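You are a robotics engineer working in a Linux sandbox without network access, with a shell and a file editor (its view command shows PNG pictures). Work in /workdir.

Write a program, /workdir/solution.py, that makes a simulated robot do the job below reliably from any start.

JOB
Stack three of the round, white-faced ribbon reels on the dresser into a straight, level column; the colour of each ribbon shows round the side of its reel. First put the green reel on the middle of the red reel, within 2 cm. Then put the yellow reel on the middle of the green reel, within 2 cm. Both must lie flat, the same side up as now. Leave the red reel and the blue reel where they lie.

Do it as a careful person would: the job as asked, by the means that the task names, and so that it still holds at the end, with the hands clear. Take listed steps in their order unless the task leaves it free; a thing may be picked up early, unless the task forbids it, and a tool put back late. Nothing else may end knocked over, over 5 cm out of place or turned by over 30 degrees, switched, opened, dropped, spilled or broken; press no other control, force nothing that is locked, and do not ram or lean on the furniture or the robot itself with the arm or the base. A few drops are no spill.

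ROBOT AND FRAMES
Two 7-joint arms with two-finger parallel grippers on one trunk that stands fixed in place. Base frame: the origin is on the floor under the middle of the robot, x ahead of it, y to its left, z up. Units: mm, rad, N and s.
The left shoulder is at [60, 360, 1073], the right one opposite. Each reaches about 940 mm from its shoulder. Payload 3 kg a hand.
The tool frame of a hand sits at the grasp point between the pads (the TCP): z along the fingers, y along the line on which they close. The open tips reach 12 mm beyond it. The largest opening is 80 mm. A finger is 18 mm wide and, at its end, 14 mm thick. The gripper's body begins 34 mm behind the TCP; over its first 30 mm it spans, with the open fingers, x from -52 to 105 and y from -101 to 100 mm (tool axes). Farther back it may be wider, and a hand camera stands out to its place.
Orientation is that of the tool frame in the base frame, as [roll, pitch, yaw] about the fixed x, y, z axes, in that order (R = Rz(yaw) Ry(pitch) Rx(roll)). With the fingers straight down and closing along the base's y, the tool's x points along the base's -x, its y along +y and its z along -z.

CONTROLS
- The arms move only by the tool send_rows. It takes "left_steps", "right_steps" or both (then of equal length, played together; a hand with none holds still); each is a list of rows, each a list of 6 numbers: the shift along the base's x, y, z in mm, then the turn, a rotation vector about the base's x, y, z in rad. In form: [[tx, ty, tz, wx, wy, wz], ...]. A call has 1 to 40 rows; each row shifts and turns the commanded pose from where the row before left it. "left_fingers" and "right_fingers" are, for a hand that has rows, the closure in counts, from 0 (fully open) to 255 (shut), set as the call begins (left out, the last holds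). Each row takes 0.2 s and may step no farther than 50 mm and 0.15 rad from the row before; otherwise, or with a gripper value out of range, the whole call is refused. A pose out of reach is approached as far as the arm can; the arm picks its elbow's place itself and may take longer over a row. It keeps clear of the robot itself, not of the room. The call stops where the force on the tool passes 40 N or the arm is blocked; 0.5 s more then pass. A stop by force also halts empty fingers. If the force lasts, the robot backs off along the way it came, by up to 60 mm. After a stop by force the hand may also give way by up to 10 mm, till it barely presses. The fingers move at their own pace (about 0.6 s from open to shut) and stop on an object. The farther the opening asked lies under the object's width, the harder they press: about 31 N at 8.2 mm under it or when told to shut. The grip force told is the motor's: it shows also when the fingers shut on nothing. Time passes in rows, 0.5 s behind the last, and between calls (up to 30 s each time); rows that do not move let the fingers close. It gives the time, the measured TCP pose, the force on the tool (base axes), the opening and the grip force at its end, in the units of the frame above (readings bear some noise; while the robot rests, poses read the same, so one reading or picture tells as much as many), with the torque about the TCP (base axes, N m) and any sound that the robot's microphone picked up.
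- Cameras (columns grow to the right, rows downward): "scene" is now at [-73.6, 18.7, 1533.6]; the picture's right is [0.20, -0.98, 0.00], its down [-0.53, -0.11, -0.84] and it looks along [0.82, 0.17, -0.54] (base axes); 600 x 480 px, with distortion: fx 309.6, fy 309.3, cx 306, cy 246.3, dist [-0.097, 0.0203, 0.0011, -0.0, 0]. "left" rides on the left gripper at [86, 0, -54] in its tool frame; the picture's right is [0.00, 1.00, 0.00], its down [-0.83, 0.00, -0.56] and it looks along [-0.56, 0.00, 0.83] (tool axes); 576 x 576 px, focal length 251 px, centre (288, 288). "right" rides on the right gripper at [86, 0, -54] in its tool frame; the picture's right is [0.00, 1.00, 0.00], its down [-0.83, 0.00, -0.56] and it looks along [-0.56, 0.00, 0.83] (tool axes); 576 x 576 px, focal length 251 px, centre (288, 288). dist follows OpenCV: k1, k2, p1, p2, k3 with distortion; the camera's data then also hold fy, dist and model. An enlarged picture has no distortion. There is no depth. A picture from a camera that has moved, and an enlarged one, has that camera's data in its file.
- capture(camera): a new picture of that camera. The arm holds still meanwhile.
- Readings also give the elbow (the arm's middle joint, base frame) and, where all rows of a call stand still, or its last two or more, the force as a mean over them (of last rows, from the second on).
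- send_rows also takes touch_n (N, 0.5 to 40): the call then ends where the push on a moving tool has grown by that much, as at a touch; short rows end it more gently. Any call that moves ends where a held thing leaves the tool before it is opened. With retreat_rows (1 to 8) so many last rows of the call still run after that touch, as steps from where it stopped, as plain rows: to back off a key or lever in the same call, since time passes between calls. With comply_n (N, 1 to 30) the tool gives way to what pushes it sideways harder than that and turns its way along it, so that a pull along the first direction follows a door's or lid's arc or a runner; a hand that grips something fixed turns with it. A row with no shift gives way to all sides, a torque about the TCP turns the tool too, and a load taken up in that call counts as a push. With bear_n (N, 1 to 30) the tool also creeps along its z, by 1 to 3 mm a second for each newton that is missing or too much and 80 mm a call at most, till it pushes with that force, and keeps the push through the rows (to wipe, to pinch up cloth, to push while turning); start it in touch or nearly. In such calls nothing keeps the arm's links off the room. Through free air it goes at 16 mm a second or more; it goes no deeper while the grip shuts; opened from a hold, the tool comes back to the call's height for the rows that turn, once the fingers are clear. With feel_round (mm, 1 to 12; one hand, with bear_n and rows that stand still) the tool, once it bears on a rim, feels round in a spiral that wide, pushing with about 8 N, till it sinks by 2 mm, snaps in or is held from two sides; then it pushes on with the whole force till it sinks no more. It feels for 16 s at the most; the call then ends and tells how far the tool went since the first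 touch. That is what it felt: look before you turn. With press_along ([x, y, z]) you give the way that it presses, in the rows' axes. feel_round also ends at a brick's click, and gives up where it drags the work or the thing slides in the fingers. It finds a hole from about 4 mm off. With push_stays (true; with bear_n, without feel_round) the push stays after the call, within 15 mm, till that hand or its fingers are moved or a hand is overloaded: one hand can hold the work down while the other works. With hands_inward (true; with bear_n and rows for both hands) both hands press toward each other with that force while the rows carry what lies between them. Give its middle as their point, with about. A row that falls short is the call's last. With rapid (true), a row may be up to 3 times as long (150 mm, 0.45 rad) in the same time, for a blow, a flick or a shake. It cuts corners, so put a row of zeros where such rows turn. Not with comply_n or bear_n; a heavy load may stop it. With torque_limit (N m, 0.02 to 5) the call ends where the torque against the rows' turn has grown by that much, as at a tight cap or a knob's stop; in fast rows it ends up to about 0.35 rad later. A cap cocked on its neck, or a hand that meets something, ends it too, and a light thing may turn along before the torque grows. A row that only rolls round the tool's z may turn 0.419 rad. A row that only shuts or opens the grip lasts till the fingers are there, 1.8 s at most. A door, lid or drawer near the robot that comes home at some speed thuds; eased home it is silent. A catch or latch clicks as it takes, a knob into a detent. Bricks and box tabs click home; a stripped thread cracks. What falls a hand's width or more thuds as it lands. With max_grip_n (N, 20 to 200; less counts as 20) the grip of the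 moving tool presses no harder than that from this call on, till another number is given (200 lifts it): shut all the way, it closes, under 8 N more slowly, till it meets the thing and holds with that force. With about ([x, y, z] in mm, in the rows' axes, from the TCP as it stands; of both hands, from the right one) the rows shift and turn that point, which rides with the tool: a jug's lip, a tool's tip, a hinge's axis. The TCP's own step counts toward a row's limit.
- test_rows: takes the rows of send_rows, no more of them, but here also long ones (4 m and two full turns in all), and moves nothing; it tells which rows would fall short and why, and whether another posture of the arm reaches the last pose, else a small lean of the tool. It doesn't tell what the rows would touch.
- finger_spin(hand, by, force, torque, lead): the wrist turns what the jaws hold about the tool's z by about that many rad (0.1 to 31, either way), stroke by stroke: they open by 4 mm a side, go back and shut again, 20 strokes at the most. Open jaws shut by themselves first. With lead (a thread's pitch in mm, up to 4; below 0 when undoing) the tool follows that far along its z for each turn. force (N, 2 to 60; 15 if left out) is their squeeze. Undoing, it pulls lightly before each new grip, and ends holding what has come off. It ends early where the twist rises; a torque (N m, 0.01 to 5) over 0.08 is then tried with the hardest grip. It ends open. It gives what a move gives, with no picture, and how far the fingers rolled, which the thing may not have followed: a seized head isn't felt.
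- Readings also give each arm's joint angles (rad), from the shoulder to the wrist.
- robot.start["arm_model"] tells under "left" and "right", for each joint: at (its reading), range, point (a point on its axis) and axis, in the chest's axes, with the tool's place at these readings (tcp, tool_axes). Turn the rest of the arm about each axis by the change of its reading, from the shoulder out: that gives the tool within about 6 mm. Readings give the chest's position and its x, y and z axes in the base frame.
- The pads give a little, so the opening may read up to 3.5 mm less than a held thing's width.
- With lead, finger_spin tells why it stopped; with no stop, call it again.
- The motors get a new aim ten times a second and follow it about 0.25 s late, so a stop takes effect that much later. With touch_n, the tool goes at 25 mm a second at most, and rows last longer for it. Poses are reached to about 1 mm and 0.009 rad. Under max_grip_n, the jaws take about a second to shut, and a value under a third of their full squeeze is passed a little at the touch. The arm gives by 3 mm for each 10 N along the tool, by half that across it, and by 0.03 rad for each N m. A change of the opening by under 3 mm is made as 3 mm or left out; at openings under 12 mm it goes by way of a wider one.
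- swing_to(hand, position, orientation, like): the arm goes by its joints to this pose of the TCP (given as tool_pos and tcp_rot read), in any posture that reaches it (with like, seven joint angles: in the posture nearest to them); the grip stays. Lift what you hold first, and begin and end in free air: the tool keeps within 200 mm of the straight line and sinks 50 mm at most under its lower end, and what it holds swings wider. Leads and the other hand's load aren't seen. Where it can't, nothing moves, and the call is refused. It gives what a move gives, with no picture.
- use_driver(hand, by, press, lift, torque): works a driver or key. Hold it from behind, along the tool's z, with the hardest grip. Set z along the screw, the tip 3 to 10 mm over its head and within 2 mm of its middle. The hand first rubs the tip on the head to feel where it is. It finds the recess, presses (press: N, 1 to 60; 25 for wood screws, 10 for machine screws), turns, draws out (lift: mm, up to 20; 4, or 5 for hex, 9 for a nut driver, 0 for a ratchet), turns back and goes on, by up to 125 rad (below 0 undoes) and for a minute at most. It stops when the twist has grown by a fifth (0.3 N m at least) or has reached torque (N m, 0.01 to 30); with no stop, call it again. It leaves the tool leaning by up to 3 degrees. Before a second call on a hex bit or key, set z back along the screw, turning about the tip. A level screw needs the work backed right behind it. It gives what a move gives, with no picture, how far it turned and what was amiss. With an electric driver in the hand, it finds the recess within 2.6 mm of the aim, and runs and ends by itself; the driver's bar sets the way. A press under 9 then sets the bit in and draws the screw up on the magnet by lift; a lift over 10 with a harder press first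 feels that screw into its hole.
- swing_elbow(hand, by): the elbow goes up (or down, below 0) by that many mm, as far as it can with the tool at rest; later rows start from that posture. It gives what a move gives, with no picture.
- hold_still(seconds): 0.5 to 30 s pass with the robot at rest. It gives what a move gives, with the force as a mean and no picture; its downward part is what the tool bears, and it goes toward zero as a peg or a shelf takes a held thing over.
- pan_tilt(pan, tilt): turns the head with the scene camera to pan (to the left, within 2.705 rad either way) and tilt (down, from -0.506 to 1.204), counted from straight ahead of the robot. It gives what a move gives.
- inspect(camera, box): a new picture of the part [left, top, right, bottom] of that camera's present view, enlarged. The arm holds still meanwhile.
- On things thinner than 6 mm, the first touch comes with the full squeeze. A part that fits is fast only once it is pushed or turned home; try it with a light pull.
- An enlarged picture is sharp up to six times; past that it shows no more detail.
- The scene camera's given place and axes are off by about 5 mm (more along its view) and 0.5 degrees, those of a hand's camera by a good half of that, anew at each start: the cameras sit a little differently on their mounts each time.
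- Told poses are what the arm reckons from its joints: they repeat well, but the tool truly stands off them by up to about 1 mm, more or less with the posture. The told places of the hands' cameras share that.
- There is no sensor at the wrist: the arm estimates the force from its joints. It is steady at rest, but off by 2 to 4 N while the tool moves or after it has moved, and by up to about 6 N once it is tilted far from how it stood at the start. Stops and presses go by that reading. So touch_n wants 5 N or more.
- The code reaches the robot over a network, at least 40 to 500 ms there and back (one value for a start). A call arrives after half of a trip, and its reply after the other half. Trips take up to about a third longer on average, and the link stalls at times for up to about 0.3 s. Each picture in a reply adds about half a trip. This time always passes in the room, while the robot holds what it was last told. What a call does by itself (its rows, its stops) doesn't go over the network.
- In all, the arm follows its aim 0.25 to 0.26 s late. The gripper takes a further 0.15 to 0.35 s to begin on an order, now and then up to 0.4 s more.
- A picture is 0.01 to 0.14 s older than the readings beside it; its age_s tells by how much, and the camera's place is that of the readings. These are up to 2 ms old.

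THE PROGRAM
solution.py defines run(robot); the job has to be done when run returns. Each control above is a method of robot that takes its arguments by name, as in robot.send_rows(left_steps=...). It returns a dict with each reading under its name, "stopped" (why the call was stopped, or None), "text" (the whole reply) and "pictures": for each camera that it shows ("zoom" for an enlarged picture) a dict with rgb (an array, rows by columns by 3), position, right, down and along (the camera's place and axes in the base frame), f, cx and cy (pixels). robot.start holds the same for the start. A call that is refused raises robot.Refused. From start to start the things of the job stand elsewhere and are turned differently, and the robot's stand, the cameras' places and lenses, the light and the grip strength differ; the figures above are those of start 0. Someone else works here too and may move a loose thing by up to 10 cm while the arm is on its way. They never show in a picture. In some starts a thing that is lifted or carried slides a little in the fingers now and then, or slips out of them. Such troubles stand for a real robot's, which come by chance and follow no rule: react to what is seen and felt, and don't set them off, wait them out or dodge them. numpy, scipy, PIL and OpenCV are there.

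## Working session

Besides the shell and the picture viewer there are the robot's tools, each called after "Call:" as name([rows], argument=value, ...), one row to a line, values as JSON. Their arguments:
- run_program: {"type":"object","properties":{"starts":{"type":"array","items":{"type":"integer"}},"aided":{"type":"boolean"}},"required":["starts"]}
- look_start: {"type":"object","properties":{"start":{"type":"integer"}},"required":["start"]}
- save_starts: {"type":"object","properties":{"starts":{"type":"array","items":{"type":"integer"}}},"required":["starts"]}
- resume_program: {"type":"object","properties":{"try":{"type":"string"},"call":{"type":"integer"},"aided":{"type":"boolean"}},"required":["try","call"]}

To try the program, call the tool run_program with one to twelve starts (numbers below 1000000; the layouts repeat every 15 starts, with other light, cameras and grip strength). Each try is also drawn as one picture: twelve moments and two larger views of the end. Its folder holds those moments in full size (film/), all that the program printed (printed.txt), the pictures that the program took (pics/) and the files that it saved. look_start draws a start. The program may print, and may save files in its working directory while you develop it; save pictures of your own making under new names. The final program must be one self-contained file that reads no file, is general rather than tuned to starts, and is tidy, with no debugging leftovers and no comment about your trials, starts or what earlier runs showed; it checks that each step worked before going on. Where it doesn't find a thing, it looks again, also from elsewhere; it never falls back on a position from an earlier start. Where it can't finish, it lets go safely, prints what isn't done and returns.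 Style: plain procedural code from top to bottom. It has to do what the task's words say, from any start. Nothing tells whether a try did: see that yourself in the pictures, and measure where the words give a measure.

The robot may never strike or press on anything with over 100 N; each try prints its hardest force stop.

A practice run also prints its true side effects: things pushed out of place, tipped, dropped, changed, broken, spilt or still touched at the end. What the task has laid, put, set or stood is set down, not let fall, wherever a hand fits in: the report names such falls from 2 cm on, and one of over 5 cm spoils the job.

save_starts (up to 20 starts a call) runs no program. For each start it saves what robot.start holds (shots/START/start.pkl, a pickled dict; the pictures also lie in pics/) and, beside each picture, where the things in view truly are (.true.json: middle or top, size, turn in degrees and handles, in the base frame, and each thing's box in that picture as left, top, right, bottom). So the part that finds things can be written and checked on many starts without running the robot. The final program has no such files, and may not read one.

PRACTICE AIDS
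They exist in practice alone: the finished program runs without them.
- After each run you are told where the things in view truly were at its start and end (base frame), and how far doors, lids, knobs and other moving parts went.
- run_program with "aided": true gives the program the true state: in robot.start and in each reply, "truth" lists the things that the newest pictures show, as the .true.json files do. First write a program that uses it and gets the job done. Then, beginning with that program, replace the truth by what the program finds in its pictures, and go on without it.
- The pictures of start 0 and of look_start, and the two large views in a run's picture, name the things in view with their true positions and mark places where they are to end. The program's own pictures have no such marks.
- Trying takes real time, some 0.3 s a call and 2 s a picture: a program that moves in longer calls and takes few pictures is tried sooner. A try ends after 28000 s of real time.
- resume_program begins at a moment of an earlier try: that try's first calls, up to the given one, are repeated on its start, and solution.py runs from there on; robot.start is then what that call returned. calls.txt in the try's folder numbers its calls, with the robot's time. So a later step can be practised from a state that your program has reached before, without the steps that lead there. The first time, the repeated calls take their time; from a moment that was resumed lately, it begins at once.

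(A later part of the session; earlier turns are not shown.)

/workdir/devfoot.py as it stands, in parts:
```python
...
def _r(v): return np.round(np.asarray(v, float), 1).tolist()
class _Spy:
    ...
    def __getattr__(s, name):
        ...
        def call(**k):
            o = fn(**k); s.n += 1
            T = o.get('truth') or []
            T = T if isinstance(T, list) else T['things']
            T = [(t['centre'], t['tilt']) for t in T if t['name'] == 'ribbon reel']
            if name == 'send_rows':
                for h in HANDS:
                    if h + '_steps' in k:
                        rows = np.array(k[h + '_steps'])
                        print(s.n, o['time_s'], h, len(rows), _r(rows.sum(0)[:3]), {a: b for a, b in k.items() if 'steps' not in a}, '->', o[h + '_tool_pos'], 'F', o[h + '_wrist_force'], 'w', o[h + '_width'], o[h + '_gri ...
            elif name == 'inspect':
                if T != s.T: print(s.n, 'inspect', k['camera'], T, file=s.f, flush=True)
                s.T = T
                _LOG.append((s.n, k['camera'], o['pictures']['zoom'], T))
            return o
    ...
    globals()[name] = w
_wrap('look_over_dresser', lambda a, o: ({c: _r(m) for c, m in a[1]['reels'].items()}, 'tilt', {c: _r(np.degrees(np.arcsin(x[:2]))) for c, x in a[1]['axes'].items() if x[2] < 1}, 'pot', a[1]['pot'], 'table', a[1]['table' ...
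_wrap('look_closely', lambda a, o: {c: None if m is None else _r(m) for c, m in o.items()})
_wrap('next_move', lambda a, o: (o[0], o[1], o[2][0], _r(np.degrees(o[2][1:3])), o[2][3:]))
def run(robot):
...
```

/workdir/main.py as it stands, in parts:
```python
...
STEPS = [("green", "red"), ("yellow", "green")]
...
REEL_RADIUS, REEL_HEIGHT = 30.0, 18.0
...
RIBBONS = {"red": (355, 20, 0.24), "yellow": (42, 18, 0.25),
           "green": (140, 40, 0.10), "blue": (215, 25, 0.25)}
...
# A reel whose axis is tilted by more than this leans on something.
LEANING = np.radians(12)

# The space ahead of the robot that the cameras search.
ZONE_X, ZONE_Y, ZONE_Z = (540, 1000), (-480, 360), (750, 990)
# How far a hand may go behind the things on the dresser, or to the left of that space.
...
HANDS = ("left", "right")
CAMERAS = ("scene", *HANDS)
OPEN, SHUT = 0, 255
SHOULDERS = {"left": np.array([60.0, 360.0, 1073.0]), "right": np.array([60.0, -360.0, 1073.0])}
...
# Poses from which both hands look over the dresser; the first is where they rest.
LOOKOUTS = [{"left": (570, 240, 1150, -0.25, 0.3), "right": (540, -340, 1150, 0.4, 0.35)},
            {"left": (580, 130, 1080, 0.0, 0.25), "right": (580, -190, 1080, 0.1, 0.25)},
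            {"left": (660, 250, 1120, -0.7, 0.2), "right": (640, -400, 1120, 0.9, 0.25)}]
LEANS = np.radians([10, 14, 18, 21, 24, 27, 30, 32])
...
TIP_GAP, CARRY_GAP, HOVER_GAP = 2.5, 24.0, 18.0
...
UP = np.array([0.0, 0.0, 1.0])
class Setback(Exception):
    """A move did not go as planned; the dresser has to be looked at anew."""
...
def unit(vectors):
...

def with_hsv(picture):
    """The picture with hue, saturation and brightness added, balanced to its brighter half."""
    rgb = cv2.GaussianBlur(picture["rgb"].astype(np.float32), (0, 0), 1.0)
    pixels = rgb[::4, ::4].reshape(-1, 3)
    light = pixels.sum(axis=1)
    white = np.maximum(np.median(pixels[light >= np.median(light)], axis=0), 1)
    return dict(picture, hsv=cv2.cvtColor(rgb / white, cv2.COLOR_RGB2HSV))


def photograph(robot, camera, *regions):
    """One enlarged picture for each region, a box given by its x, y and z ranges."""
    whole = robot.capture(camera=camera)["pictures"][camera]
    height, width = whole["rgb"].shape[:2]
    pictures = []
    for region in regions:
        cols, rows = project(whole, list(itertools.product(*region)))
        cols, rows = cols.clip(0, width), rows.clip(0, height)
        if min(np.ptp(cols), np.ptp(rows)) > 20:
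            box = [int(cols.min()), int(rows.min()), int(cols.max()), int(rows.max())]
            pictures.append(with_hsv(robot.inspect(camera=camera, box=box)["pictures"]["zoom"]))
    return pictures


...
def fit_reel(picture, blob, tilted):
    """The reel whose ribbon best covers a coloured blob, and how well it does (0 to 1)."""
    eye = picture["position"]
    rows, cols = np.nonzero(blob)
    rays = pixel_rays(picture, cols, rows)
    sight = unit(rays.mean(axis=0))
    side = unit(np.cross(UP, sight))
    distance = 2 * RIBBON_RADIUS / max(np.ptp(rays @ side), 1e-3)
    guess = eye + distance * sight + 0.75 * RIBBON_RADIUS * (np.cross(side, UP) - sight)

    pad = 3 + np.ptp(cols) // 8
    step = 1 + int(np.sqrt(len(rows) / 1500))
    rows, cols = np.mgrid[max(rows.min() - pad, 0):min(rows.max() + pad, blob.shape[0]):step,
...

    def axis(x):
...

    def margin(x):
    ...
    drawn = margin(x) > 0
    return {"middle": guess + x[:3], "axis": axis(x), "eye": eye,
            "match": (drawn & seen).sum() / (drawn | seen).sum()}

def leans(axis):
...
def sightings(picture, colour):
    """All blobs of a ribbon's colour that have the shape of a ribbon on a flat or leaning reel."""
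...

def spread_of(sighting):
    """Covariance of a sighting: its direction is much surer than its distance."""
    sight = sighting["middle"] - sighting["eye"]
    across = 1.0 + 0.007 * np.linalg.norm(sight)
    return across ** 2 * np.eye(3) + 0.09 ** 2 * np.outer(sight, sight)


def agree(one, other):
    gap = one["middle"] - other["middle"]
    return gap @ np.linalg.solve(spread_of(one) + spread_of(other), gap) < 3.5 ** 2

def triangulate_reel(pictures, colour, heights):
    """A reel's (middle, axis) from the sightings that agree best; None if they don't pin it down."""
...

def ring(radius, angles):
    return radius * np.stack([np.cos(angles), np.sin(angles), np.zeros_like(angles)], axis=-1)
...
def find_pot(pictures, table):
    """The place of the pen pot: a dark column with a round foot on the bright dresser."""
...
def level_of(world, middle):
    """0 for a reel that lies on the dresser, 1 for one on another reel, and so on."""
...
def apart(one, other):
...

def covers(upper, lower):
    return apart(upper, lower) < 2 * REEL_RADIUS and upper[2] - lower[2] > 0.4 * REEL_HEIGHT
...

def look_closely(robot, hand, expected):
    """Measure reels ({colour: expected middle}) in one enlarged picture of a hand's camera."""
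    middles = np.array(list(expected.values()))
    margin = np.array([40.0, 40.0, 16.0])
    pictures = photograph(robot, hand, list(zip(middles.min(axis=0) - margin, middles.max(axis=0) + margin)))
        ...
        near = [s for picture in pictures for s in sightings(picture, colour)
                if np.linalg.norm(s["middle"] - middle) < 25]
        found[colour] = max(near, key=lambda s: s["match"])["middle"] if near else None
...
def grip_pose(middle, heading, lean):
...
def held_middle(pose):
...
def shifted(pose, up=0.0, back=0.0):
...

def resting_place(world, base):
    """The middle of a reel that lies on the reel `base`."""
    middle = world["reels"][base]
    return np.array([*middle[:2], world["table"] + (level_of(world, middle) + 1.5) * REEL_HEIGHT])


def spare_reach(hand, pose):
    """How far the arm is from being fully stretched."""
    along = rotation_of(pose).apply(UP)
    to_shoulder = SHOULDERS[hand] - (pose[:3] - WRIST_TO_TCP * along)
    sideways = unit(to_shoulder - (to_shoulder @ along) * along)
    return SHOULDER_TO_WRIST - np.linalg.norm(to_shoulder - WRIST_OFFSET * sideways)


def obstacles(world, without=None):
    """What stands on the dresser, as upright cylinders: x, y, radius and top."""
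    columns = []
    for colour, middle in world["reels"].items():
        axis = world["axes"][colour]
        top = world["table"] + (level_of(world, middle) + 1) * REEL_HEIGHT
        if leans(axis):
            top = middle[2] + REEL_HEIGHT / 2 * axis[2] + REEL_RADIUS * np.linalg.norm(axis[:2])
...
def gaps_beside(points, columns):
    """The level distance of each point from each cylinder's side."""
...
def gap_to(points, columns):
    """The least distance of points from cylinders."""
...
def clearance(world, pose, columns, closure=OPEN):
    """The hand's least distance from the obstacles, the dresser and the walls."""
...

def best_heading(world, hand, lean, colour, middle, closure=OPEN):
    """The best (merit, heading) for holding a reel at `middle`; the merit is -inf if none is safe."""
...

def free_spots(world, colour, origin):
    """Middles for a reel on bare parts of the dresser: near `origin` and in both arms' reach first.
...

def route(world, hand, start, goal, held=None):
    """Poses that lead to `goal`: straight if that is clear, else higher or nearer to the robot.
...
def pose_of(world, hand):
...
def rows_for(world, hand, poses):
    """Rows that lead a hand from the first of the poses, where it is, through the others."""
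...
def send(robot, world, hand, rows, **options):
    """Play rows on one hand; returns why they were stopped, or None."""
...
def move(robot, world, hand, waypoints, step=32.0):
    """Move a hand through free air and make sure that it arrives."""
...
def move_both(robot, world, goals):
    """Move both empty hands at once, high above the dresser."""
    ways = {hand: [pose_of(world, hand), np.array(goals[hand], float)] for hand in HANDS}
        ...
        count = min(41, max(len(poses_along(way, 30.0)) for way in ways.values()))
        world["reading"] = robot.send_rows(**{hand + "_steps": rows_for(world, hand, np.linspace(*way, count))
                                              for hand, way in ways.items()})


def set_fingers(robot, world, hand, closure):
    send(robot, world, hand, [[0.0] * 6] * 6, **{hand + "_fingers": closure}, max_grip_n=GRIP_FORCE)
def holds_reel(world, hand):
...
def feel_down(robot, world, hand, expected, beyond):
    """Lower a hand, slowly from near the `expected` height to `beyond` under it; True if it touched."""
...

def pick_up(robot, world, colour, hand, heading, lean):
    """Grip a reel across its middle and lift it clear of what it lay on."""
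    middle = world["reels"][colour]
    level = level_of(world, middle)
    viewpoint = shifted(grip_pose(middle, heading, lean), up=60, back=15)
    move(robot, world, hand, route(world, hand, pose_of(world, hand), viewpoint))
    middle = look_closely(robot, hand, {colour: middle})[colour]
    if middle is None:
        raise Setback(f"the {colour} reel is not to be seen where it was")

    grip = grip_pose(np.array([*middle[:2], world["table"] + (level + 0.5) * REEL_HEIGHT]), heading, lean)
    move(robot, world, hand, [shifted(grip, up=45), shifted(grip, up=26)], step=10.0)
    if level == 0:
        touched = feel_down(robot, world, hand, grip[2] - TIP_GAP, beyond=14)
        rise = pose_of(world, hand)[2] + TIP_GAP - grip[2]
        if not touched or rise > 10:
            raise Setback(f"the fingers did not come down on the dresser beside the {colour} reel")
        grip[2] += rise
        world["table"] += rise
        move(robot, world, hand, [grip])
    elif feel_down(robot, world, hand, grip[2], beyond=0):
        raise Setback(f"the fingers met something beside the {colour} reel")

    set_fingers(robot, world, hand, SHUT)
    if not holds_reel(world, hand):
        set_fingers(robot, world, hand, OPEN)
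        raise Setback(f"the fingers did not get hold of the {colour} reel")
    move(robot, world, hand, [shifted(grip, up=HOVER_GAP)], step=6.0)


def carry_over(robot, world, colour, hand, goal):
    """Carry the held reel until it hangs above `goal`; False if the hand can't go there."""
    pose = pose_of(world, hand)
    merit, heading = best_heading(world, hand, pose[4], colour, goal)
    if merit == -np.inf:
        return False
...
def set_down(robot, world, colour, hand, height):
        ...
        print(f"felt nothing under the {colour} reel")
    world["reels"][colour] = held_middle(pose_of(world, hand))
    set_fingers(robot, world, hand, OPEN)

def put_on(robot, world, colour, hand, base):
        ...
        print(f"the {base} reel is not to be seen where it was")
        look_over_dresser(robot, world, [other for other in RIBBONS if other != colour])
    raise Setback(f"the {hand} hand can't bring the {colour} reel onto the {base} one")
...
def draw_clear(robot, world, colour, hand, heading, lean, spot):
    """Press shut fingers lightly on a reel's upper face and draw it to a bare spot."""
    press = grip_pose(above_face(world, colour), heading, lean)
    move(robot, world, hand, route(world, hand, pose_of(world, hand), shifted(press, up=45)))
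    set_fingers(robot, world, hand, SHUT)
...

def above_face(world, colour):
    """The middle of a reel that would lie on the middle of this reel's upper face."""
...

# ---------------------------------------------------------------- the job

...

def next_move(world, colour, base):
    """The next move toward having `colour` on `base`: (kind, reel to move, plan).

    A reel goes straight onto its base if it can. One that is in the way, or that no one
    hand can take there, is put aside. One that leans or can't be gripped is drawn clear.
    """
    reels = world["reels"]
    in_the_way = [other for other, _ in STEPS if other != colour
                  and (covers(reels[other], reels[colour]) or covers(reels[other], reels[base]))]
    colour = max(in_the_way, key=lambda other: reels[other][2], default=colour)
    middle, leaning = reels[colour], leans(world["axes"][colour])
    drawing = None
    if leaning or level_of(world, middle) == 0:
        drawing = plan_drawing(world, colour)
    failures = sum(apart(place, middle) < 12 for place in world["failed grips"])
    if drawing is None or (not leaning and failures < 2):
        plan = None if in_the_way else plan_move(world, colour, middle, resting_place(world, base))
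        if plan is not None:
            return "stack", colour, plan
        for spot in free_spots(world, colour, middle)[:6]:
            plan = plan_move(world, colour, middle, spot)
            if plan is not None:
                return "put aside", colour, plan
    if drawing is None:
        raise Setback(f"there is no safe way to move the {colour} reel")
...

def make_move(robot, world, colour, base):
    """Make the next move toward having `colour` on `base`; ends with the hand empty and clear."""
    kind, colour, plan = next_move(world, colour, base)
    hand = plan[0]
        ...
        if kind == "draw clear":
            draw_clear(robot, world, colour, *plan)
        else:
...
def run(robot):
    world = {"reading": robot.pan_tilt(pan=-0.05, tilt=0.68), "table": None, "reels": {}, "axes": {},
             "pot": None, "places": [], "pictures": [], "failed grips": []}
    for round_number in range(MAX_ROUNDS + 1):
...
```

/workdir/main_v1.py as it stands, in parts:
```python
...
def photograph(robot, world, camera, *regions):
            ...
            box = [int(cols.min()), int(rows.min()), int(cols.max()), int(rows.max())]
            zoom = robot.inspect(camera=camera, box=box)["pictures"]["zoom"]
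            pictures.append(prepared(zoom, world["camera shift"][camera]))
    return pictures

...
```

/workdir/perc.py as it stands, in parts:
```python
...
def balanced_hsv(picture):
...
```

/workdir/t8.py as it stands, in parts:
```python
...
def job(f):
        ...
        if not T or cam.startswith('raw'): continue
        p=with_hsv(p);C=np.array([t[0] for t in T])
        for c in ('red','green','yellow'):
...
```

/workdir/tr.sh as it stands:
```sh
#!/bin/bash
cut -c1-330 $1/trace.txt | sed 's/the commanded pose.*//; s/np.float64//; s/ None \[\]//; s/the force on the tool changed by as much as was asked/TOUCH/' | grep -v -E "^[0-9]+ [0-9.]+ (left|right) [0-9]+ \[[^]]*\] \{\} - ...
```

```bash
cd /workdir && python - <<'EOF'
s=open('main.py').read()
def between(a,b,new):
    global s
    i=s.index(a);j=s.index(b,i);s=s[:i]+new+s[j:]
def rep(a,b):
    global s
    assert s.count(a)==1,(a,s.count(a));s=s.replace(a,b)
between('LOOKOUTS = [','LEANS = ','''LOOKOUTS = [{"left": (560, 230, 1110, -0.2, 0.35), "right": (530, -340, 1110, 0.4, 0.4)},
            {"left": (550, 130, 995, 0.05, 0.3), "right": (550, -190, 995, 0.15, 0.3)},
            {"left": (630, 290, 1030, -0.8, 0.25), "right": (620, -390, 1030, 0.8, 0.25)}]
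''')
rep('(750, 990)','(780, 940)')
rep('''    return {"middle": guess + x[:3], "axis": axis(x), "eye": eye,
''','''    return {"middle": guess + x[:3], "axis": axis(x), "eye": eye, "camera": picture["camera"],
''')
rep('''            pictures.append(with_hsv(robot.inspect(camera=camera, box=box)["pictures"]["zoom"]))
''','''            zoom = robot.inspect(camera=camera, box=box)["pictures"]["zoom"]
            pictures.append(dict(zoom, camera=camera, hsv=balanced_hsv(zoom["rgb"])))
''')
between('def with_hsv','def photograph','''def balanced_hsv(rgb):
    """Hue, saturation and brightness of a picture whose brighter half is taken as white."""
    rgb = cv2.GaussianBlur(rgb.astype(np.float32), (0, 0), 1.0)
    pixels = rgb[::4, ::4].reshape(-1, 3)
    light = pixels.sum(axis=1)
    white = np.maximum(np.median(pixels[light >= np.median(light)], axis=0), 1)
    return cv2.cvtColor(rgb / white, cv2.COLOR_RGB2HSV)


''')
between('def spread_of','def agree','''def spread_of(sighting):
    """Covariance of a sighting: its direction is surer than its distance, which rests on its size."""
    sight = sighting["middle"] - sighting["eye"]
    across = (2.0 + 0.003 * np.linalg.norm(sight)) * (2 if sighting["camera"] == "scene" else 1)
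    along = max(0.6 * (1 - sighting["match"]), 0.03)
    return across ** 2 * np.eye(3) + along ** 2 * np.outer(sight, sight)


''')
between('def triangulate_reel','def ring','''def triangulate_reel(seen, heights):
    """A reel's (middle, axis, likely error) from the sightings that agree best, or None."""
    seen = sorted(seen, key=lambda s: -s["match"])
    best, best_support = None, 0.22
    for anchor in seen:
        group = [anchor]
        for other in seen:
            if other is not anchor and all(agree(member, other) for member in group):
                group.append(other)
        weights = [np.linalg.inv(spread_of(s)) for s in group]
        spread = np.linalg.inv(sum(weights))
        middle = spread @ sum(w @ s["middle"] for w, s in zip(weights, group))
        error = np.sqrt(np.trace(spread))
        in_zone = all(low < v < high for v, (low, high) in zip(middle, (ZONE_X, ZONE_Y, heights)))
        support = sum(s["match"] - 0.7 for s in group)
        if in_zone and error < 20 and support > best_support:
            axis = unit(np.median([s["axis"] for s in group], axis=0))
            best, best_support = (middle, axis if leans(axis) else UP, error), support
    return best


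''')
between('def covers','def look_closely','''def covers(upper, lower, within=1.5 * REEL_RADIUS):
    return apart(upper, lower) < within and upper[2] - lower[2] > 0.4 * REEL_HEIGHT


def look_over_dresser(robot, world, cameras, seen):
    """Add the cameras' sightings to `seen` ({colour: list}); returns the error of each reel found."""
    table = world["table"]
    height = (np.mean(ZONE_Z) if table is None else table + REEL_HEIGHT,)
    depth, half_way = (ZONE_X[0] + 20, ZONE_X[1] - 20), np.mean(ZONE_Y)
    halves = [(depth, (half_way - 45, ZONE_Y[1]), height), (depth, (ZONE_Y[0], half_way + 45), height)]
    pictures = [picture for camera in cameras for picture in photograph(robot, camera, *halves)]
    world["pictures"] += pictures
    errors = {}
    for colour in seen:
        seen[colour] += [s for picture in pictures for s in sightings(picture, colour)]
        reel = triangulate_reel(seen[colour], ZONE_Z if table is None else (table - 8, table + 4 * REEL_HEIGHT))
        if reel is not None:
            world["reels"][colour], world["axes"][colour], errors[colour] = reel
    return errors


def survey(robot, world):
    """Find everything with empty hands, from further lookouts if need be.

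    Returns the reels that are neither seen nor hidden under one that is.
    """
    reels, seen, pot = world["reels"], {colour: [] for colour in RIBBONS}, None
    world["pictures"] = []
    for number, lookout in enumerate(LOOKOUTS):
        move_both(robot, world, lookout)
        errors = look_over_dresser(robot, world, HANDS if number else CAMERAS, seen)
        if not world["table felt"] and len(errors) >= 2:
            world["table"] = np.median([reels[colour][2] for colour in errors]) - REEL_HEIGHT / 2
        if pot is None and world["table"] is not None:
            pot = find_pot(world["pictures"], world["table"])
        if len(errors) == len(RIBBONS) and max(errors.values()) < SURE_ERROR and pot is not None:
            break
    move_both(robot, world, LOOKOUTS[0])
    if pot is not None:
        world["pot"] = pot
        world["places"].append(pot[:2])
    world["places"] += [reels[colour][:2] for colour in errors]
    hidden = [colour for colour in reels
              if any(covers(reels[upper], reels[colour], within=2 * REEL_RADIUS) for upper in errors)]
    return [colour for colour in RIBBONS if colour not in errors and colour not in hidden]


''')
rep('''LEANING = np.radians(12)
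''','''LEANING = np.radians(12)
# A reel's place is sure enough when its likely error is less than this.
SURE_ERROR = 8.0
''')
rep('margin = np.array([40.0, 40.0, 16.0])','margin = np.array([65.0, 65.0, 20.0])')
rep('np.linalg.norm(s["middle"] - middle) < 25]','np.linalg.norm(s["middle"] - middle) < 40]')
between('def resting_place','def spare_reach','''def resting_place(world, base):
    """The middle of a reel that lies on the reel `base`."""
    middle = world["reels"][base]
    return np.array([*middle[:2], world["table"] + (level_of(world, middle) + 1.5) * REEL_HEIGHT])


def grip_middle(world, colour):
    """Where to grip a reel: at its middle, or a little deeper if it leans."""
    if leans(world["axes"][colour]):
        return world["reels"][colour] - 7 * UP
    return resting_place(world, colour) - REEL_HEIGHT * UP


def press_middle(world, colour):
    """Where to "grip" with shut fingers so that their tips are just over a reel's upper face."""
    if leans(world["axes"][colour]):
        return world["reels"][colour] + REEL_HEIGHT / 2 * (world["axes"][colour] + UP)
    return resting_place(world, colour)


''')
between('def best_heading','def free_spots','''def best_heading(world, colour, hand, lean, middle, axis=UP, closure=OPEN):
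    """The best (merit, heading) for holding a reel at `middle`; the merit is -inf if none is safe."""
    columns = obstacles(world, without=colour)
    beside = columns[gaps_beside(middle[None], columns)[0] > 0]
    outward = np.arctan2(middle[1] - SHOULDERS[hand][1], middle[0] - SHOULDERS[hand][0])
    best = (-np.inf, outward)
    for turn in np.radians(np.arange(-80, 81, 8)):
        pose = grip_pose(middle, outward + turn, lean)
        reach = spare_reach(hand, pose)
        askew = abs(axis @ ring(1.0, pose[3] + np.pi / 2))
        room = clearance(world, pose, columns, closure) if reach > 3 and askew < 0.22 else 0
        if room > 3:
            view = gap_to(middle - np.array([[30], [50]]) * ring(1.0, pose[3]), beside)
            merit = min(room, 18) + 0.5 * min(reach, 24) + 0.2 * min(view, 25) - 5 * abs(turn) - 40 * askew
            best = max(best, (merit, pose[3]))
    return best


def plan_move(world, colour, goal, closure=OPEN):
    """The best (hand, heading, lean) for taking a reel to `goal`, or None.

    Open fingers are to grip the reel, shut ones to press on it.
    """
    start, axis = grip_middle(world, colour), world["axes"][colour]
    if closure == SHUT:
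        start, axis, goal = press_middle(world, colour), UP, goal + REEL_HEIGHT * UP
    best, best_merit = None, -np.inf
    for hand, lean in itertools.product(HANDS, LEANS):
        start_merit, heading = best_heading(world, colour, hand, lean, start, axis, closure)
        if start_merit > best_merit:
            goal_merit, _ = best_heading(world, colour, hand, lean, goal, UP, closure)
            merit = min(start_merit, goal_merit) - 6 * abs(lean - 0.3)
            if merit > best_merit:
                best, best_merit = (hand, heading, lean), merit
    return best


''')
rep('''def route(world''','''def spots_to_draw_to(world, colour):
    """The free spots near a reel to which it can slide without coming nearer to a neighbour."""
    middle = world["reels"][colour]
    columns = obstacles(world, without=colour)
    least_gaps = np.minimum(gaps_beside(middle[None], columns) - 1, REEL_RADIUS + 8)
    return [spot for spot in free_spots(world, colour, middle) if 25 < apart(spot, middle) < 110
            and (gaps_beside(np.linspace(middle, spot, 12), columns) >= least_gaps).all()]


def route(world''')
between('def pick_up','def carry_over','''def pick_up(robot, world, colour, hand, heading, lean):
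    """Grip a reel across its middle and lift it clear of what it lay on."""
    middle, axis = grip_middle(world, colour), world["axes"][colour]
    viewpoint = shifted(grip_pose(middle, heading, lean), up=60, back=15)
    move(robot, world, hand, route(world, hand, pose_of(world, hand), viewpoint))
    seen = look_closely(robot, hand, {colour: world["reels"][colour]})[colour]
    if seen is None:
        raise Setback(f"the {colour} reel is not to be seen where it was")
    moved, middle = apart(seen, middle) > 12, np.array([*seen[:2], middle[2]])
    if moved:
        merit, heading = best_heading(world, colour, hand, lean, middle, axis)
        if merit == -np.inf:
            raise Setback(f"the {colour} reel lies where this hand can't grip it")

    grip = grip_pose(middle, heading, lean)
    move(robot, world, hand, [shifted(grip, up=50), shifted(grip, up=40 if leans(axis) else 26)], step=10.0)
    if level_of(world, middle) == 0 and not leans(axis):
        touched = feel_down(robot, world, hand, grip[2] - TIP_GAP, beyond=14)
        rise = pose_of(world, hand)[2] + TIP_GAP - grip[2]
        if not touched or rise > 10:
            raise Setback(f"the fingers did not come down on the dresser beside the {colour} reel")
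        grip[2] += rise
        world["table"], world["table felt"] = world["table"] + rise, True
        move(robot, world, hand, [grip])
    elif feel_down(robot, world, hand, grip[2], beyond=0):
        raise Setback(f"the fingers met something beside the {colour} reel")

    set_fingers(robot, world, hand, SHUT)
    if not holds_reel(world, hand):
        set_fingers(robot, world, hand, OPEN)
        raise Setback(f"the fingers did not get hold of the {colour} reel")
    move(robot, world, hand, [shifted(grip, up=HOVER_GAP)], step=6.0)


''')
rep('best_heading(world, hand, pose[4], colour, goal)','best_heading(world, colour, hand, pose[4], goal)')
rep('look_over_dresser(robot, world, [other for other in RIBBONS if other != colour])','look_over_dresser(robot, world, CAMERAS, {other: [] for other in RIBBONS if other != colour})')
rep('''    world["reels"][colour] = held_middle(pose_of(world, hand))
''','''    world["reels"][colour], world["axes"][colour] = held_middle(pose_of(world, hand)), UP
''')
rep('''    press = grip_pose(above_face(world, colour), heading, lean)
''','''    press = grip_pose(press_middle(world, colour), heading, lean)
''')
between('def above_face','# ---------------------------------------------------------------- the job','')
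between('def next_move','def make_move','''def next_move(world, colour, base):
    """The next move toward having `colour` on `base`: (kind, reel to move, plan, goal).

    A reel goes straight onto its base if it can. One that leans, is in the way or has to
    change hands is put aside. One that can't be gripped where it lies is drawn clear.
    """
    reels, axes = world["reels"], world["axes"]
    in_the_way = [other for other, _ in STEPS if leans(axes[other]) or other != colour
                  and (covers(reels[other], reels[colour]) or covers(reels[other], reels[base]))]
    colour = max(in_the_way, key=lambda other: reels[other][2], default=colour)
    grips = [] if in_the_way else [("stack", resting_place(world, base), OPEN)]
    grips += [("put aside", spot, OPEN) for spot in free_spots(world, colour, reels[colour])[:6]]
    draws = []
    if leans(axes[colour]) or level_of(world, reels[colour]) == 0:
        draws = [("draw clear", spot, SHUT) for spot in spots_to_draw_to(world, colour)[:6]]
    failures = sum(apart(place, reels[colour]) < 12 for place in world["failed grips"])
    for kind, goal, closure in grips + draws if failures < 2 else draws + grips:
        plan = plan_move(world, colour, goal, closure)
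        if plan is not None:
            return kind, colour, plan, goal
    raise Setback(f"there is no safe way to move the {colour} reel")


''')
rep('kind, colour, plan = next_move','kind, colour, plan, goal = next_move')
rep('draw_clear(robot, world, colour, *plan)','draw_clear(robot, world, colour, *plan, goal)')
rep('''"table": None, "reels": {}, "axes": {},
             "pot": None,''','''"table": None, "table felt": False,
             "reels": {}, "axes": {}, "pot": None,''')
rep('''        world["reading"] = robot.send_rows(**{hand + "_steps": rows_for(world, hand, np.linspace(*way, count))
                                              for hand, way in ways.items()})
''','''        world["reading"] = robot.send_rows(**{hand + "_steps": rows_for(world, hand, np.linspace(*way, count))
                                              for hand, way in ways.items()})
    if world["reading"]["left_elbow"][1] > SHOULDERS["left"][1] + 10:
        world["reading"] = robot.swing_elbow(hand="left", by=30)
''')
rep('"""Move both empty hands at once, high above the dresser."""','"""Move both empty hands at once above the dresser; the left elbow is kept up, off the wall."""')
open('main.py','w').write(s)
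d=open('devfoot.py').read()
d=d.replace("'missing', o))","'errors', {c: _r(e) for c, e in o.items()}))").replace(", 'pot', a[1]['pot'], 'table', a[1]['table']","").replace("o[2][3:]))","_r(o[3]), 'pot', _r(a[0]['pot']), 'table', _r(a[0]['table'])))")
d=d.replace("            elif name == 'inspect':","            elif name == 'swing_elbow':\n                print(s.n, 'swing_elbow', o['left_elbow'], o['stopped'], o['left_joint angles'], file=s.f, flush=True)\n            elif name == 'inspect':")
open('devfoot.py','w').write(d)
for f in ('t7.py','t8.py'):
    t=open(f).read().replace('with_hsv(p)',"dict(p,camera=cam,hsv=balanced_hsv(p['rgb']))");open(f,'w').write(t)
EOF
python -c "import main" && python -m pyflakes main.py; (cat main.py devfoot.py sabot.py; echo 'SABOTAGE=("green","yellow")') > solution.py
```

```text
python3.13: No module named pyflakes
```

Call:
run_program(starts=[6,2,14], aided=true)

```text
start 6: the program ran to its end; ended at 441 s after 407 calls; force stops 0; side effects: ribbon3 tipped; picture: runs/011_start6/film.png
truly, at the start (base frame, mm): ribbon reel middle [629.0, 252.0, 869.0], turned -109.0 degrees; ribbon reel middle [749.0, 158.0, 869.0], turned 28.0 degrees; ribbon reel middle [844.0, -13.0, 869.0], turned 125.0 degrees; spare gift tag middle [728.0, -117.0, 864.0], turned -5.0 degrees; spare gift tag middle [724.0, -114.0, 862.0], turned 0.0 degrees; spare gift tag middle [720.0, -111.0, 861.0], turned -10.0 degrees; spare gift tag middle [728.0, 13.0, 864.0], turned -5.0 degrees; ribbon reel middle [850.0, -121.0, 869.0], turned -90.0 degrees; spare gift tag middle [724.0, 16.0, 862.0], turned 0.0 degrees; spare gift tag middle [720.0, 19.0, 861.0], turned -10.0 degrees; pen middle [886.0, 135.0, 935.0],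 turned 29.0 degrees; pencil middle [883.0, 166.0, 949.0], turned -29.0 degrees; pen middle [909.0, 122.0, 935.0], turned 91.0 degrees; ruler middle [970.0, -100.0, 861.0], turned -88.0 degrees; top right dresser drawer middle [761.0, -224.0, 735.0], slid to 0.0 (shut 0.0, open 343.0); pencil middle [938.0, 134.0, 949.0], turned 150.0 degrees
truly, at the end (base frame, mm): ribbon reel middle [751.0, 168.0, 887.0], turned -115.0 degrees; ribbon reel middle [752.0, 161.0, 869.0], turned 30.0 degrees; ribbon reel middle [754.0, 167.0, 905.0], turned -56.0 degrees; pencil middle [883.0, 166.0, 949.0], turned -29.0 degrees; spare gift tag middle [719.0, 18.0, 861.0], turned -10.0 degrees; spare gift tag middle [723.0, 15.0, 862.0], turned 0.0 degrees; spare gift tag middle [727.0, 12.0, 864.0], turned -5.0 degrees; pen middle [886.0, 135.0, 935.0], turned 29.0 degrees; spare gift tag middle [728.0, -117.0, 864.0], turned -5.0 degrees; spare gift tag middle [724.0, -114.0, 862.0], turned 0.0 degrees; spare gift tag middle [720.0, -111.0, 861.0], turned -10.0 degrees; marker pen middle [913.0, 167.0, 931.0], turned 17.0 degrees; pen middle [909.0, 122.0, 935.0], turned 91.0 degrees; pen pot middle [911.0, 150.0, 909.0], turned -90.0 degrees; pen middle [935.0, 164.0, 935.0], turned -152.0 degrees; pencil middle [938.0, 134.0, 949.0], turned 150.0 degrees
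truly, parts that move: top right dresser drawer slides from 0 (shut) to 343 (open) mm: 0 at the start, 0 to 0 on the way, 0 at the end; top left dresser drawer slides from 0 (shut) to 343 (open) mm: 0 at the start, 0 to 0 on the way, 0 at the end; second left dresser drawer slides from 0 (shut) to 343 (open) mm: 0 at the start, 0 to 0 on the way, 0 at the end
stack: the green reel, with the left hand
DEV drop green 51 154
put aside: the green reel, with the left hand
the green reel is not to be seen where it was
put aside: the green reel, with the left hand
the green reel is not to be seen where it was
draw clear: the green reel, with the left hand
stack: the green reel, with the left hand
stack: the yellow reel, with the left hand
DEV drop yellow 47 -88
put aside: the yellow reel, with the right hand
the yellow reel is not to be seen where it was
put aside: the yellow reel, with the right hand
the yellow reel is not to be seen where it was
draw clear: the yellow reel, with the right hand
draw clear: the yellow reel, with the right hand
put aside: the yellow reel, with the left hand
the yellow reel is not to be seen where it was
draw clear: the yellow reel, with the left hand
stack: the yellow reel, with the left hand
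done: the green reel lies on the red one, 6 mm off its middle
done: the yellow reel lies on the green one, 2 mm off its middle

start 2: the program ran to its end; ended at 208 s after 169 calls; force stops 0; side effects: none; picture: runs/011_start2/film.png
truly, at the start (base frame, mm): ribbon reel middle [627.0, 175.0, 869.0], turned 0.0 degrees; ribbon reel middle [653.0, 56.0, 869.0], turned 41.0 degrees; ribbon reel middle [771.0, -35.0, 869.0], turned 176.0 degrees; spare gift tag middle [678.0, -161.0, 864.0], turned -5.0 degrees; spare gift tag middle [674.0, -158.0, 862.0], turned 0.0 degrees; spare gift tag middle [670.0, -155.0, 861.0], turned -10.0 degrees; spare gift tag middle [678.0, -31.0, 864.0], turned -5.0 degrees; spare gift tag middle [674.0, -28.0, 862.0], turned 0.0 degrees; spare gift tag middle [670.0, -25.0, 861.0], turned -10.0 degrees; ribbon reel middle [800.0, -165.0, 869.0], turned -90.0 degrees; pencil middle [833.0, 116.0, 949.0], turned -29.0 degrees; pen middle [836.0, 85.0, 935.0], turned 29.0 degrees; top right dresser drawer middle [711.0, -274.0, 735.0], slid to 0.0 (shut 0.0, open 343.0); marker pen middle [863.0, 117.0, 931.0], turned 17.0 degrees; ruler middle [920.0, -150.0, 861.0], turned -88.0 degrees; pen middle [859.0, 72.0, 935.0], turned 91.0 degrees
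truly, at the end (base frame, mm): ribbon reel middle [654.0, 58.0, 887.0], turned -58.0 degrees; ribbon reel middle [654.0, 58.0, 869.0], turned 34.0 degrees; ribbon reel middle [654.0, 57.0, 905.0], turned 131.0 degrees; pencil middle [833.0, 116.0, 949.0], turned -29.0 degrees; spare gift tag middle [678.0, -161.0, 864.0], turned -5.0 degrees; spare gift tag middle [674.0, -158.0, 862.0], turned 0.0 degrees; spare gift tag middle [670.0, -155.0, 861.0], turned -10.0 degrees; pen middle [836.0, 85.0, 935.0], turned 29.0 degrees; marker pen middle [863.0, 117.0, 931.0], turned 17.0 degrees; spare gift tag middle [670.0, -25.0, 861.0], turned -10.0 degrees; spare gift tag middle [674.0, -28.0, 862.0], turned 0.0 degrees; spare gift tag middle [678.0, -31.0, 864.0], turned -5.0 degrees; pen middle [859.0, 72.0, 935.0], turned 91.0 degrees; pen middle [885.0, 114.0, 935.0], turned -152.0 degrees; pen pot middle [861.0, 100.0, 909.0], turned -90.0 degrees; pencil middle [888.0, 84.0, 949.0], turned 150.0 degrees
truly, parts that move: top right dresser drawer slides from 0 (shut) to 343 (open) mm: 0 at the start, 0 to 0 on the way, 0 at the end; top left dresser drawer slides from 0 (shut) to 343 (open) mm: 0 at the start, 0 to 0 on the way, 0 at the end
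stack: the green reel, with the left hand
DEV drop green 38 90
put aside: the green reel, with the left hand
the green reel is not to be seen where it was
put aside: the green reel, with the left hand
the green reel is not to be seen where it was
draw clear: the green reel, with the left hand
stack: the green reel, with the left hand
stack: the yellow reel, with the right hand
DEV drop yellow 38 -18
put aside: the yellow reel, with the left hand
stack: the yellow reel, with the left hand
done: the green reel lies on the red one, 1 mm off its middle
done: the yellow reel lies on the green one, 0 mm off its middle

start 14: the program ran to its end; ended at 213 s after 194 calls; force stops 1, the hardest at 40 N; side effects: pen pot pen1 was pushed out of place; pen pot pen3 was pushed out of place; pen pot pencil2 was pushed out of place; pen pot pencil5 was pushed out of place; pen pot was pushed out of place; picture: runs/011_start14/film.png
truly, at the start (base frame, mm): ribbon reel middle [629.0, 202.0, 869.0], turned 171.0 degrees; ribbon reel middle [758.0, 185.0, 869.0], turned -137.0 degrees; ribbon reel middle [825.0, -63.0, 869.0], turned 95.0 degrees; spare gift tag middle [678.0, -180.0, 864.0], turned -5.0 degrees; spare gift tag middle [674.0, -177.0, 862.0], turned 0.0 degrees; spare gift tag middle [670.0, -174.0, 861.0], turned -10.0 degrees; ribbon reel middle [800.0, -184.0, 869.0], turned -90.0 degrees; spare gift tag middle [678.0, -50.0, 864.0], turned -5.0 degrees; spare gift tag middle [674.0, -47.0, 862.0], turned 0.0 degrees; spare gift tag middle [670.0, -44.0, 861.0], turned -10.0 degrees; ruler middle [920.0, -150.0, 861.0], turned -88.0 degrees; top right dresser drawer middle [711.0, -274.0, 735.0], slid to 0.0 (shut 0.0, open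 343.0); pen middle [836.0, 85.0, 935.0], turned 29.0 degrees; pen middle [859.0, 72.0, 935.0], turned 91.0 degrees; pencil middle [833.0, 116.0, 949.0], turned -29.0 degrees; pencil middle [888.0, 84.0, 949.0], turned 150.0 degrees
truly, at the end (base frame, mm): ribbon reel middle [760.0, 184.0, 887.0], turned 172.0 degrees; ribbon reel middle [761.0, 184.0, 869.0], turned -138.0 degrees; ribbon reel middle [762.0, 184.0, 905.0], turned 85.0 degrees; spare gift tag middle [678.0, -180.0, 864.0], turned -5.0 degrees; spare gift tag middle [674.0, -177.0, 862.0], turned 0.0 degrees; spare gift tag middle [670.0, -174.0, 861.0], turned -10.0 degrees; pen middle [875.0, 150.0, 924.0], turned -55.0 degrees; pencil middle [881.0, 135.0, 938.0], turned 41.0 degrees; pen middle [885.0, 163.0, 925.0], turned -98.0 degrees; pencil middle [896.0, 177.0, 939.0], turned -160.0 degrees; spare gift tag middle [670.0, -44.0, 861.0], turned -10.0 degrees; spare gift tag middle [674.0, -47.0, 862.0], turned 0.0 degrees; marker pen middle [899.0, 167.0, 932.0], turned 104.0 degrees; spare gift tag middle [678.0, -50.0, 864.0], turned -5.0 degrees; ribbon reel middle [800.0, -184.0, 869.0], turned -90.0 degrees; pen middle [901.0, 141.0, 925.0], turned 61.0 degrees
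truly, parts that move: top right dresser drawer slides from 0 (shut) to 343 (open) mm: 0 at the start, 0 to 0 on the way, 0 at the end; top left dresser drawer slides from 0 (shut) to 343 (open) mm: 0 at the start, 0 to 0 on the way, 0 at the end
stack: the green reel, with the left hand
DEV drop green 49 169
put aside: the green reel, with the left hand
the green reel is not to be seen where it was
put aside: the green reel, with the left hand
the green reel is not to be seen where it was
draw clear: the green reel, with the left hand
stack: the green reel, with the left hand
stack: the yellow reel, with the left hand
DEV drop yellow 38 -82
the left hand stopped in row 15 (left hand): the arm was blocked (forearm on something outside); the commanded pose is now the measured one
stack: the yellow reel, with the left hand
done: the green reel lies on the red one, 1 mm off its middle
done: the yellow reel lies on the green one, 1 mm off its middle
```

```bash
cd /workdir && cut -c1-290 runs/011_start14/trace.txt | sed 's/the commanded pose.*//; s/ None \[\]//; s/the force on the tool changed by as much as was asked/TOUCH/' | awk '/next_move \(.stack., .yellow/{p=1} p' | grep -v "fingers" | head -40; grep "next_move\|swing" runs/011_start14/trace.txt
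```

```text
   # next_move ('stack', 'yellow', 'left', [-12.8, 27.0], [760.6, 186.2, 905.7], 'pot', [856.0, 104.0, 860.7], 'table', 860.7)
147 150.4 left 16 [250.3, -288.3, -171.5] {} -> [810.2, -58.5, 939.1] F [-0.8, 0.4, 0.4] w 79.8 0.1 elb [355.1, 252.9, 1162.0]
149 inspect left [([760.0, 184.0, 887.0], 0), ([761.0, 184.0, 869.0], 0), ([825.0, -63.0, 869.0], 0), ([800.0, -184.0, 869.0], 0)]
   # look_closely {'yellow': [823.0, -61.3, 871.1]}
150 152.4 left 5 [11.1, -2.4, -35.1] {} -> [821.8, -60.7, 903.0] F [0.1, 2.4, 4.7] w 79.8 0.1 elb [359.0, 238.9, 1125.2]
151 156.6 left 24 [0.0, 0.0, -41.5] {'touch_n': 6} -> [821.2, -61.4, 875.4] F [2.0, 3.5, 4.6] w 79.8 0.1 elb [360.0, 236.1, 1110.1] stopped in row 18 (left hand): TOUCH; 
152 157.4 left 1 [0.1, 0.5, 2.5] {} -> [821.4, -60.3, 877.3] F [0.7, 2.0, 1.4] w 79.8 0.1 elb [360.2, 237.0, 1112.1]
154 161.6 left 4 [-0.2, -0.6, 18.1] {} -> [821.7, -61.3, 895.9] F [-0.4, 1.0, -0.3] w 58.8 20.5 elb [358.9, 238.1, 1122.0]
155 165.1 left 15 [-56.5, 211.6, 36.0] {} -> [773.0, 113.3, 931.0] F [-0.9, 1.2, 0.2] w 58.8 20.0 elb [346.0, 438.0, 1211.1] stopped in row 15 (left hand): the arm was blocked (forearm on something outside); 
156 169.2 left 17 [-24.7, -38.8, -29.1] {} -> [749.4, 76.1, 902.3] F [0.3, 2.6, 2.9] w 58.8 20.2 elb [318.9, 301.1, 1263.1]
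157 172.8 left 20 [0.0, 0.0, -34.4] {'touch_n': 6} -> [749.0, 75.1, 877.6] F [-0.3, 1.6, 3.1] w 58.8 20.7 elb [325.9, 297.1, 1251.0] stopped in row 15 (left hand): TOUCH; 
159 176.8 left 6 [0.0, 0.0, 68.0] {} -> [748.7, 75.8, 945.0] F [0.1, 1.1, 1.6] w 79.8 0.1 elb [305.0, 303.1, 1280.8]
160 179.6 left 11 [-188.7, 154.2, 165.0] {} -> [560.3, 229.6, 1109.7] F [0.9, 1.9, 1.5] w 79.8 0.0 elb [39.9, 316.1, 1396.1]
162 inspect scene [([760.0, 184.0, 887.0], 0), ([761.0, 184.0, 869.0], 0), ([753.0, 77.0, 869.0], 0), ([800.0, -184.0, 869.0], 0)]
   # look_over_dresser ({'red': [762.0, 186.0, 867.5], 'yellow': [754.6, 78.1, 867.3], 'green': [760.4, 185.9, 885.6], 'blue': [803.5, -184.9, 865.8]}, 'tilt', {}, 'errors', {'red': 5.0, 'yellow': 4.7, 'green': 5.0, 'blue': 5.1})
   # next_move ('stack', 'yellow', 'left', [25.9, 18.0], [760.4, 185.9, 905.6], 'pot', [884.0, 156.0, 860.6], 'table', 860.6)
170 187.4 left 11 [179.7, -158.6, -172.4] {} -> [740.0, 70.9, 939.0] F [-0.3, 1.2, 1.7] w 79.8 0.2 elb [315.9, 306.1, 1268.3]
172 inspect left [([760.0, 184.0, 887.0], 0), ([761.0, 184.0, 869.0], 0), ([753.0, 77.0, 869.0], 0)]
   # look_closely {'yellow': [751.2, 76.1, 871.5]}
173 190.1 left 5 [10.1, 4.6, -35.7] {} -> [750.3, 75.2, 902.6] F [0.0, 1.9, 1.5] w 79.8 0.0 elb [330.1, 303.1, 1247.9]
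174 193.8 left 24 [0.0, 0.0, -41.8] {'touch_n': 6} -> [750.7, 75.0, 874.8] F [1.8, 1.7, 5.2] w 79.8 0.0 elb [337.2, 300.0, 1236.0] stopped in row 15 (left hand): TOUCH; 
175 194.6 left 1 [-0.6, 0.5, 2.5] {} -> [749.5, 76.3, 876.7] F [-0.2, 2.2, 1.6] w 79.8 0.1 elb [335.1, 301.1, 1238.9]
177 198.8 left 4 [0.5, -0.1, 18.4] {} -> [750.6, 75.7, 896.1] F [0.1, 1.2, 0.0] w 58.4 21.0 elb [331.2, 301.0, 1246.0]
178 201.2 left 9 [8.6, 110.5, 35.2] {} -> [758.6, 184.9, 931.4] F [-0.3, 1.1, 0.7] w 58.4 21.1 elb [310.1, 394.9, 1281.0]
180 inspect left [([760.0, 184.0, 887.0], 0), ([761.0, 184.0, 869.0], 0), ([762.0, 185.0, 924.0], 0)]
   # look_closely {'yellow': [759.8, 186.3, 925.2], 'green': [759.2, 185.4, 888.1]}
181 202.4 left 1 [-0.6, -0.9, 0.0] {} -> [758.7, 185.1, 931.2] F [0.6, 0.7, -1.4] w 58.4 21.2 elb [310.9, 397.9, 1278.8]
182 205.2 left 18 [0.0, 0.0, -27.9] {'touch_n': 6} -> [758.7, 184.8, 912.7] F [2.0, 2.3, 4.2] w 58.4 21.2 elb [317.2, 397.0, 1271.0] stopped in row 11 (left hand): TOUCH; 
184 208.4 left 3 [0.0, 0.0, 32.9] {} -> [758.3, 185.2, 945.3] F [-0.1, -0.4, -0.2] w 79.4 0.0 elb [304.9, 396.9, 1284.9]
185 211.2 left 11 [-198.3, 44.8, 164.7] {} -> [560.0, 230.6, 1111.1] F [2.2, 1.9, 0.5] w 79.4 0.0 elb [31.0, 264.0, 1384.0]
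187 inspect scene [([760.0, 184.0, 887.0], 0), ([761.0, 184.0, 869.0], 0), ([762.0, 184.0, 905.0], 0), ([800.0, -184.0, 869.0], 0)]
   # look_over_dresser ({'red': [762.3, 185.8, 867.3], 'yellow': [762.0, 185.3, 904.5], 'green': [761.0, 186.1, 885.3], 'blue': [803.5, -185.0, 865.4]}, 'tilt', {}, 'errors', {'red': 5.1, 'yellow': 4.9, 'green': 5.0, 'blue': 5.1})
   # next_move ('stack', 'green', 'left', [-15.4, 18.0], [759.6, 186.8, 884.5], 'pot', [860.0, 104.0, 857.5], 'table', 857.5)
   # next_move ('put aside', 'green', 'left', [-21.9, 18.0], [660.0, 195.0, 869.5], 'pot', [856.0, 104.0, 860.5], 'table', 860.5)
   # next_move ('put aside', 'green', 'left', [-14.0, 18.0], [675.0, 180.0, 869.5], 'pot', [856.0, 104.0, 860.5], 'table', 860.5)
   # next_move ('draw clear', 'green', 'left', [-13.9, 18.0], [660.0, 195.0, 869.5], 'pot', [856.0, 104.0, 860.5], 'table', 860.5)
   # next_move ('stack', 'green', 'left', [-14.3, 18.0], [763.1, 186.6, 887.5], 'pot', [856.0, 104.0, 860.5], 'table', 860.5)
   # next_move ('stack', 'yellow', 'left', [-12.8, 27.0], [760.6, 186.2, 905.7], 'pot', [856.0, 104.0, 860.7], 'table', 860.7)
   # next_move ('stack', 'yellow', 'left', [25.9, 18.0], [760.4, 185.9, 905.6], 'pot', [884.0, 156.0, 860.6], 'table', 860.6)
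```

View /workdir/runs/011_start14/film.png

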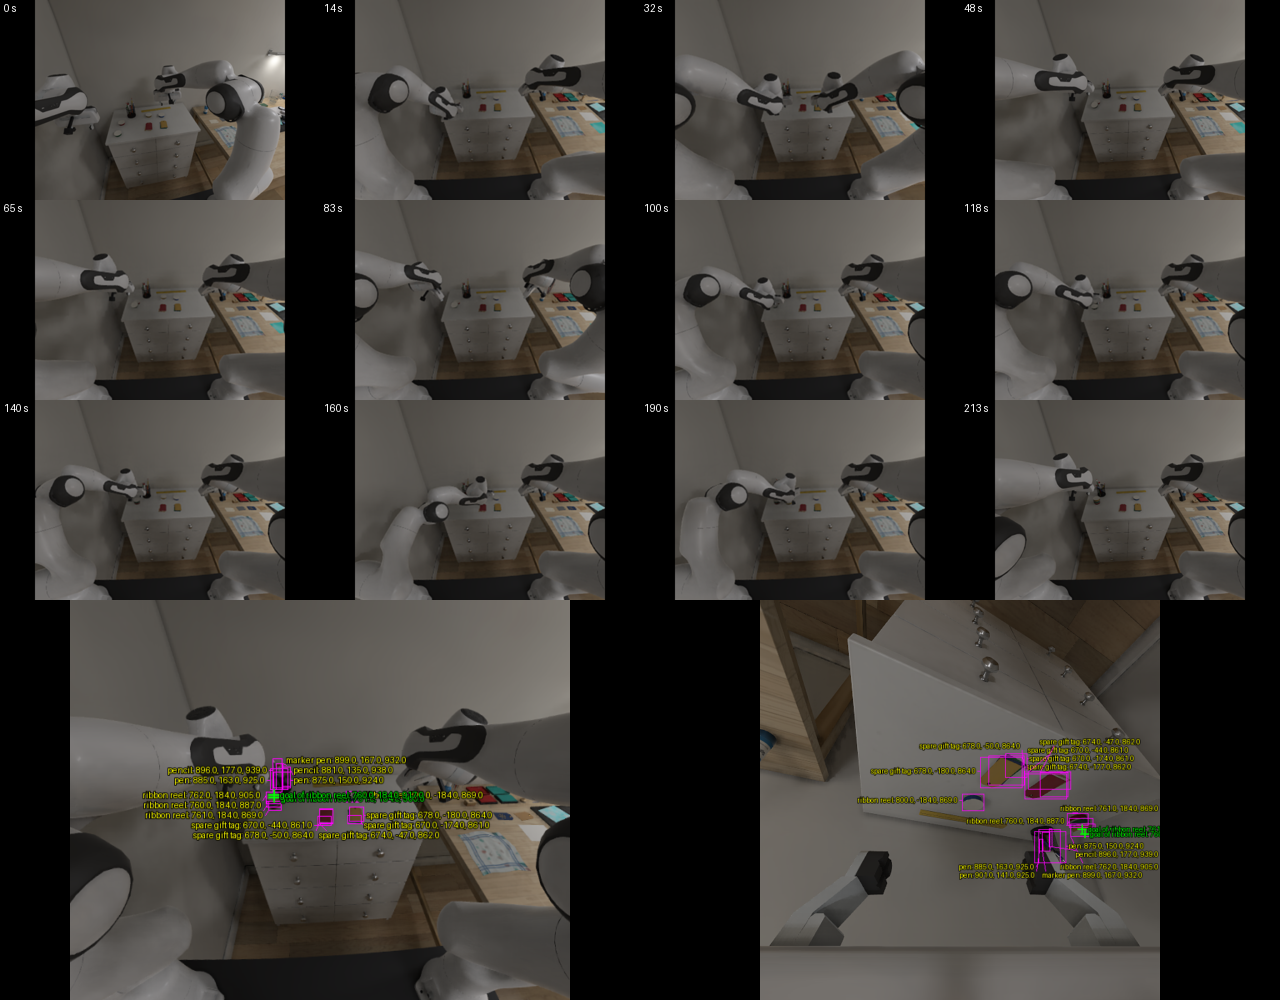

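```bash
cd /workdir && cat main.py > solution.py && cat >> solution.py <<'EOF'

def run(robot):
    np.set_printoptions(precision=1,suppress=True)
    R={'red':np.array([762.0,186.0,867.5]),'green':np.array([760.6,186.2,885.6]),'yellow':np.array([828.,-61,867]),'blue':np.array([803.5,-184.9,865.8])}
    world={"reading":robot.start,'reels':R,'axes':{c:UP for c in R},'pot':np.array([856.,104,860.7]),'table':860.7,'places':[np.array([856.,104])]}
    goal=resting_place(world,'green')+ring(38.,np.array(np.radians(-82)))
    pose=pose_of(world,'left');m,h=best_heading(world,'yellow','left',pose[4],goal);print(m,np.degrees(h))
    hover=shifted(grip_pose(goal,h,pose[4]),up=HOVER_GAP)
    cols=obstacles(world,'yellow')
    for a in route(world,'left',pose,hover,'yellow')[1:]:
        st=send(robot,world,'left',rows_for(world,'left',[pose_of(world,'left'),a]))
        r=world['reading'];T=robot.capture(camera='right').get('truth');T=T if isinstance(T,list) else T['things']
        print(a[:3],np.degrees(a[3:]),'room %.0f %.0f reach %.0f'%(clearance(world,a,cols[-1:]),gap_to(held_middle(a)[None],cols[-1:])-30,spare_reach('left',a)),r['left_elbow'],np.array(r['left_joint angles']),st and st[:70],[t['centre'] for t in T if 'pencil' in t['name'] or 'pot' in t['name']][:2])
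EOF
```

```text
(no output)
```

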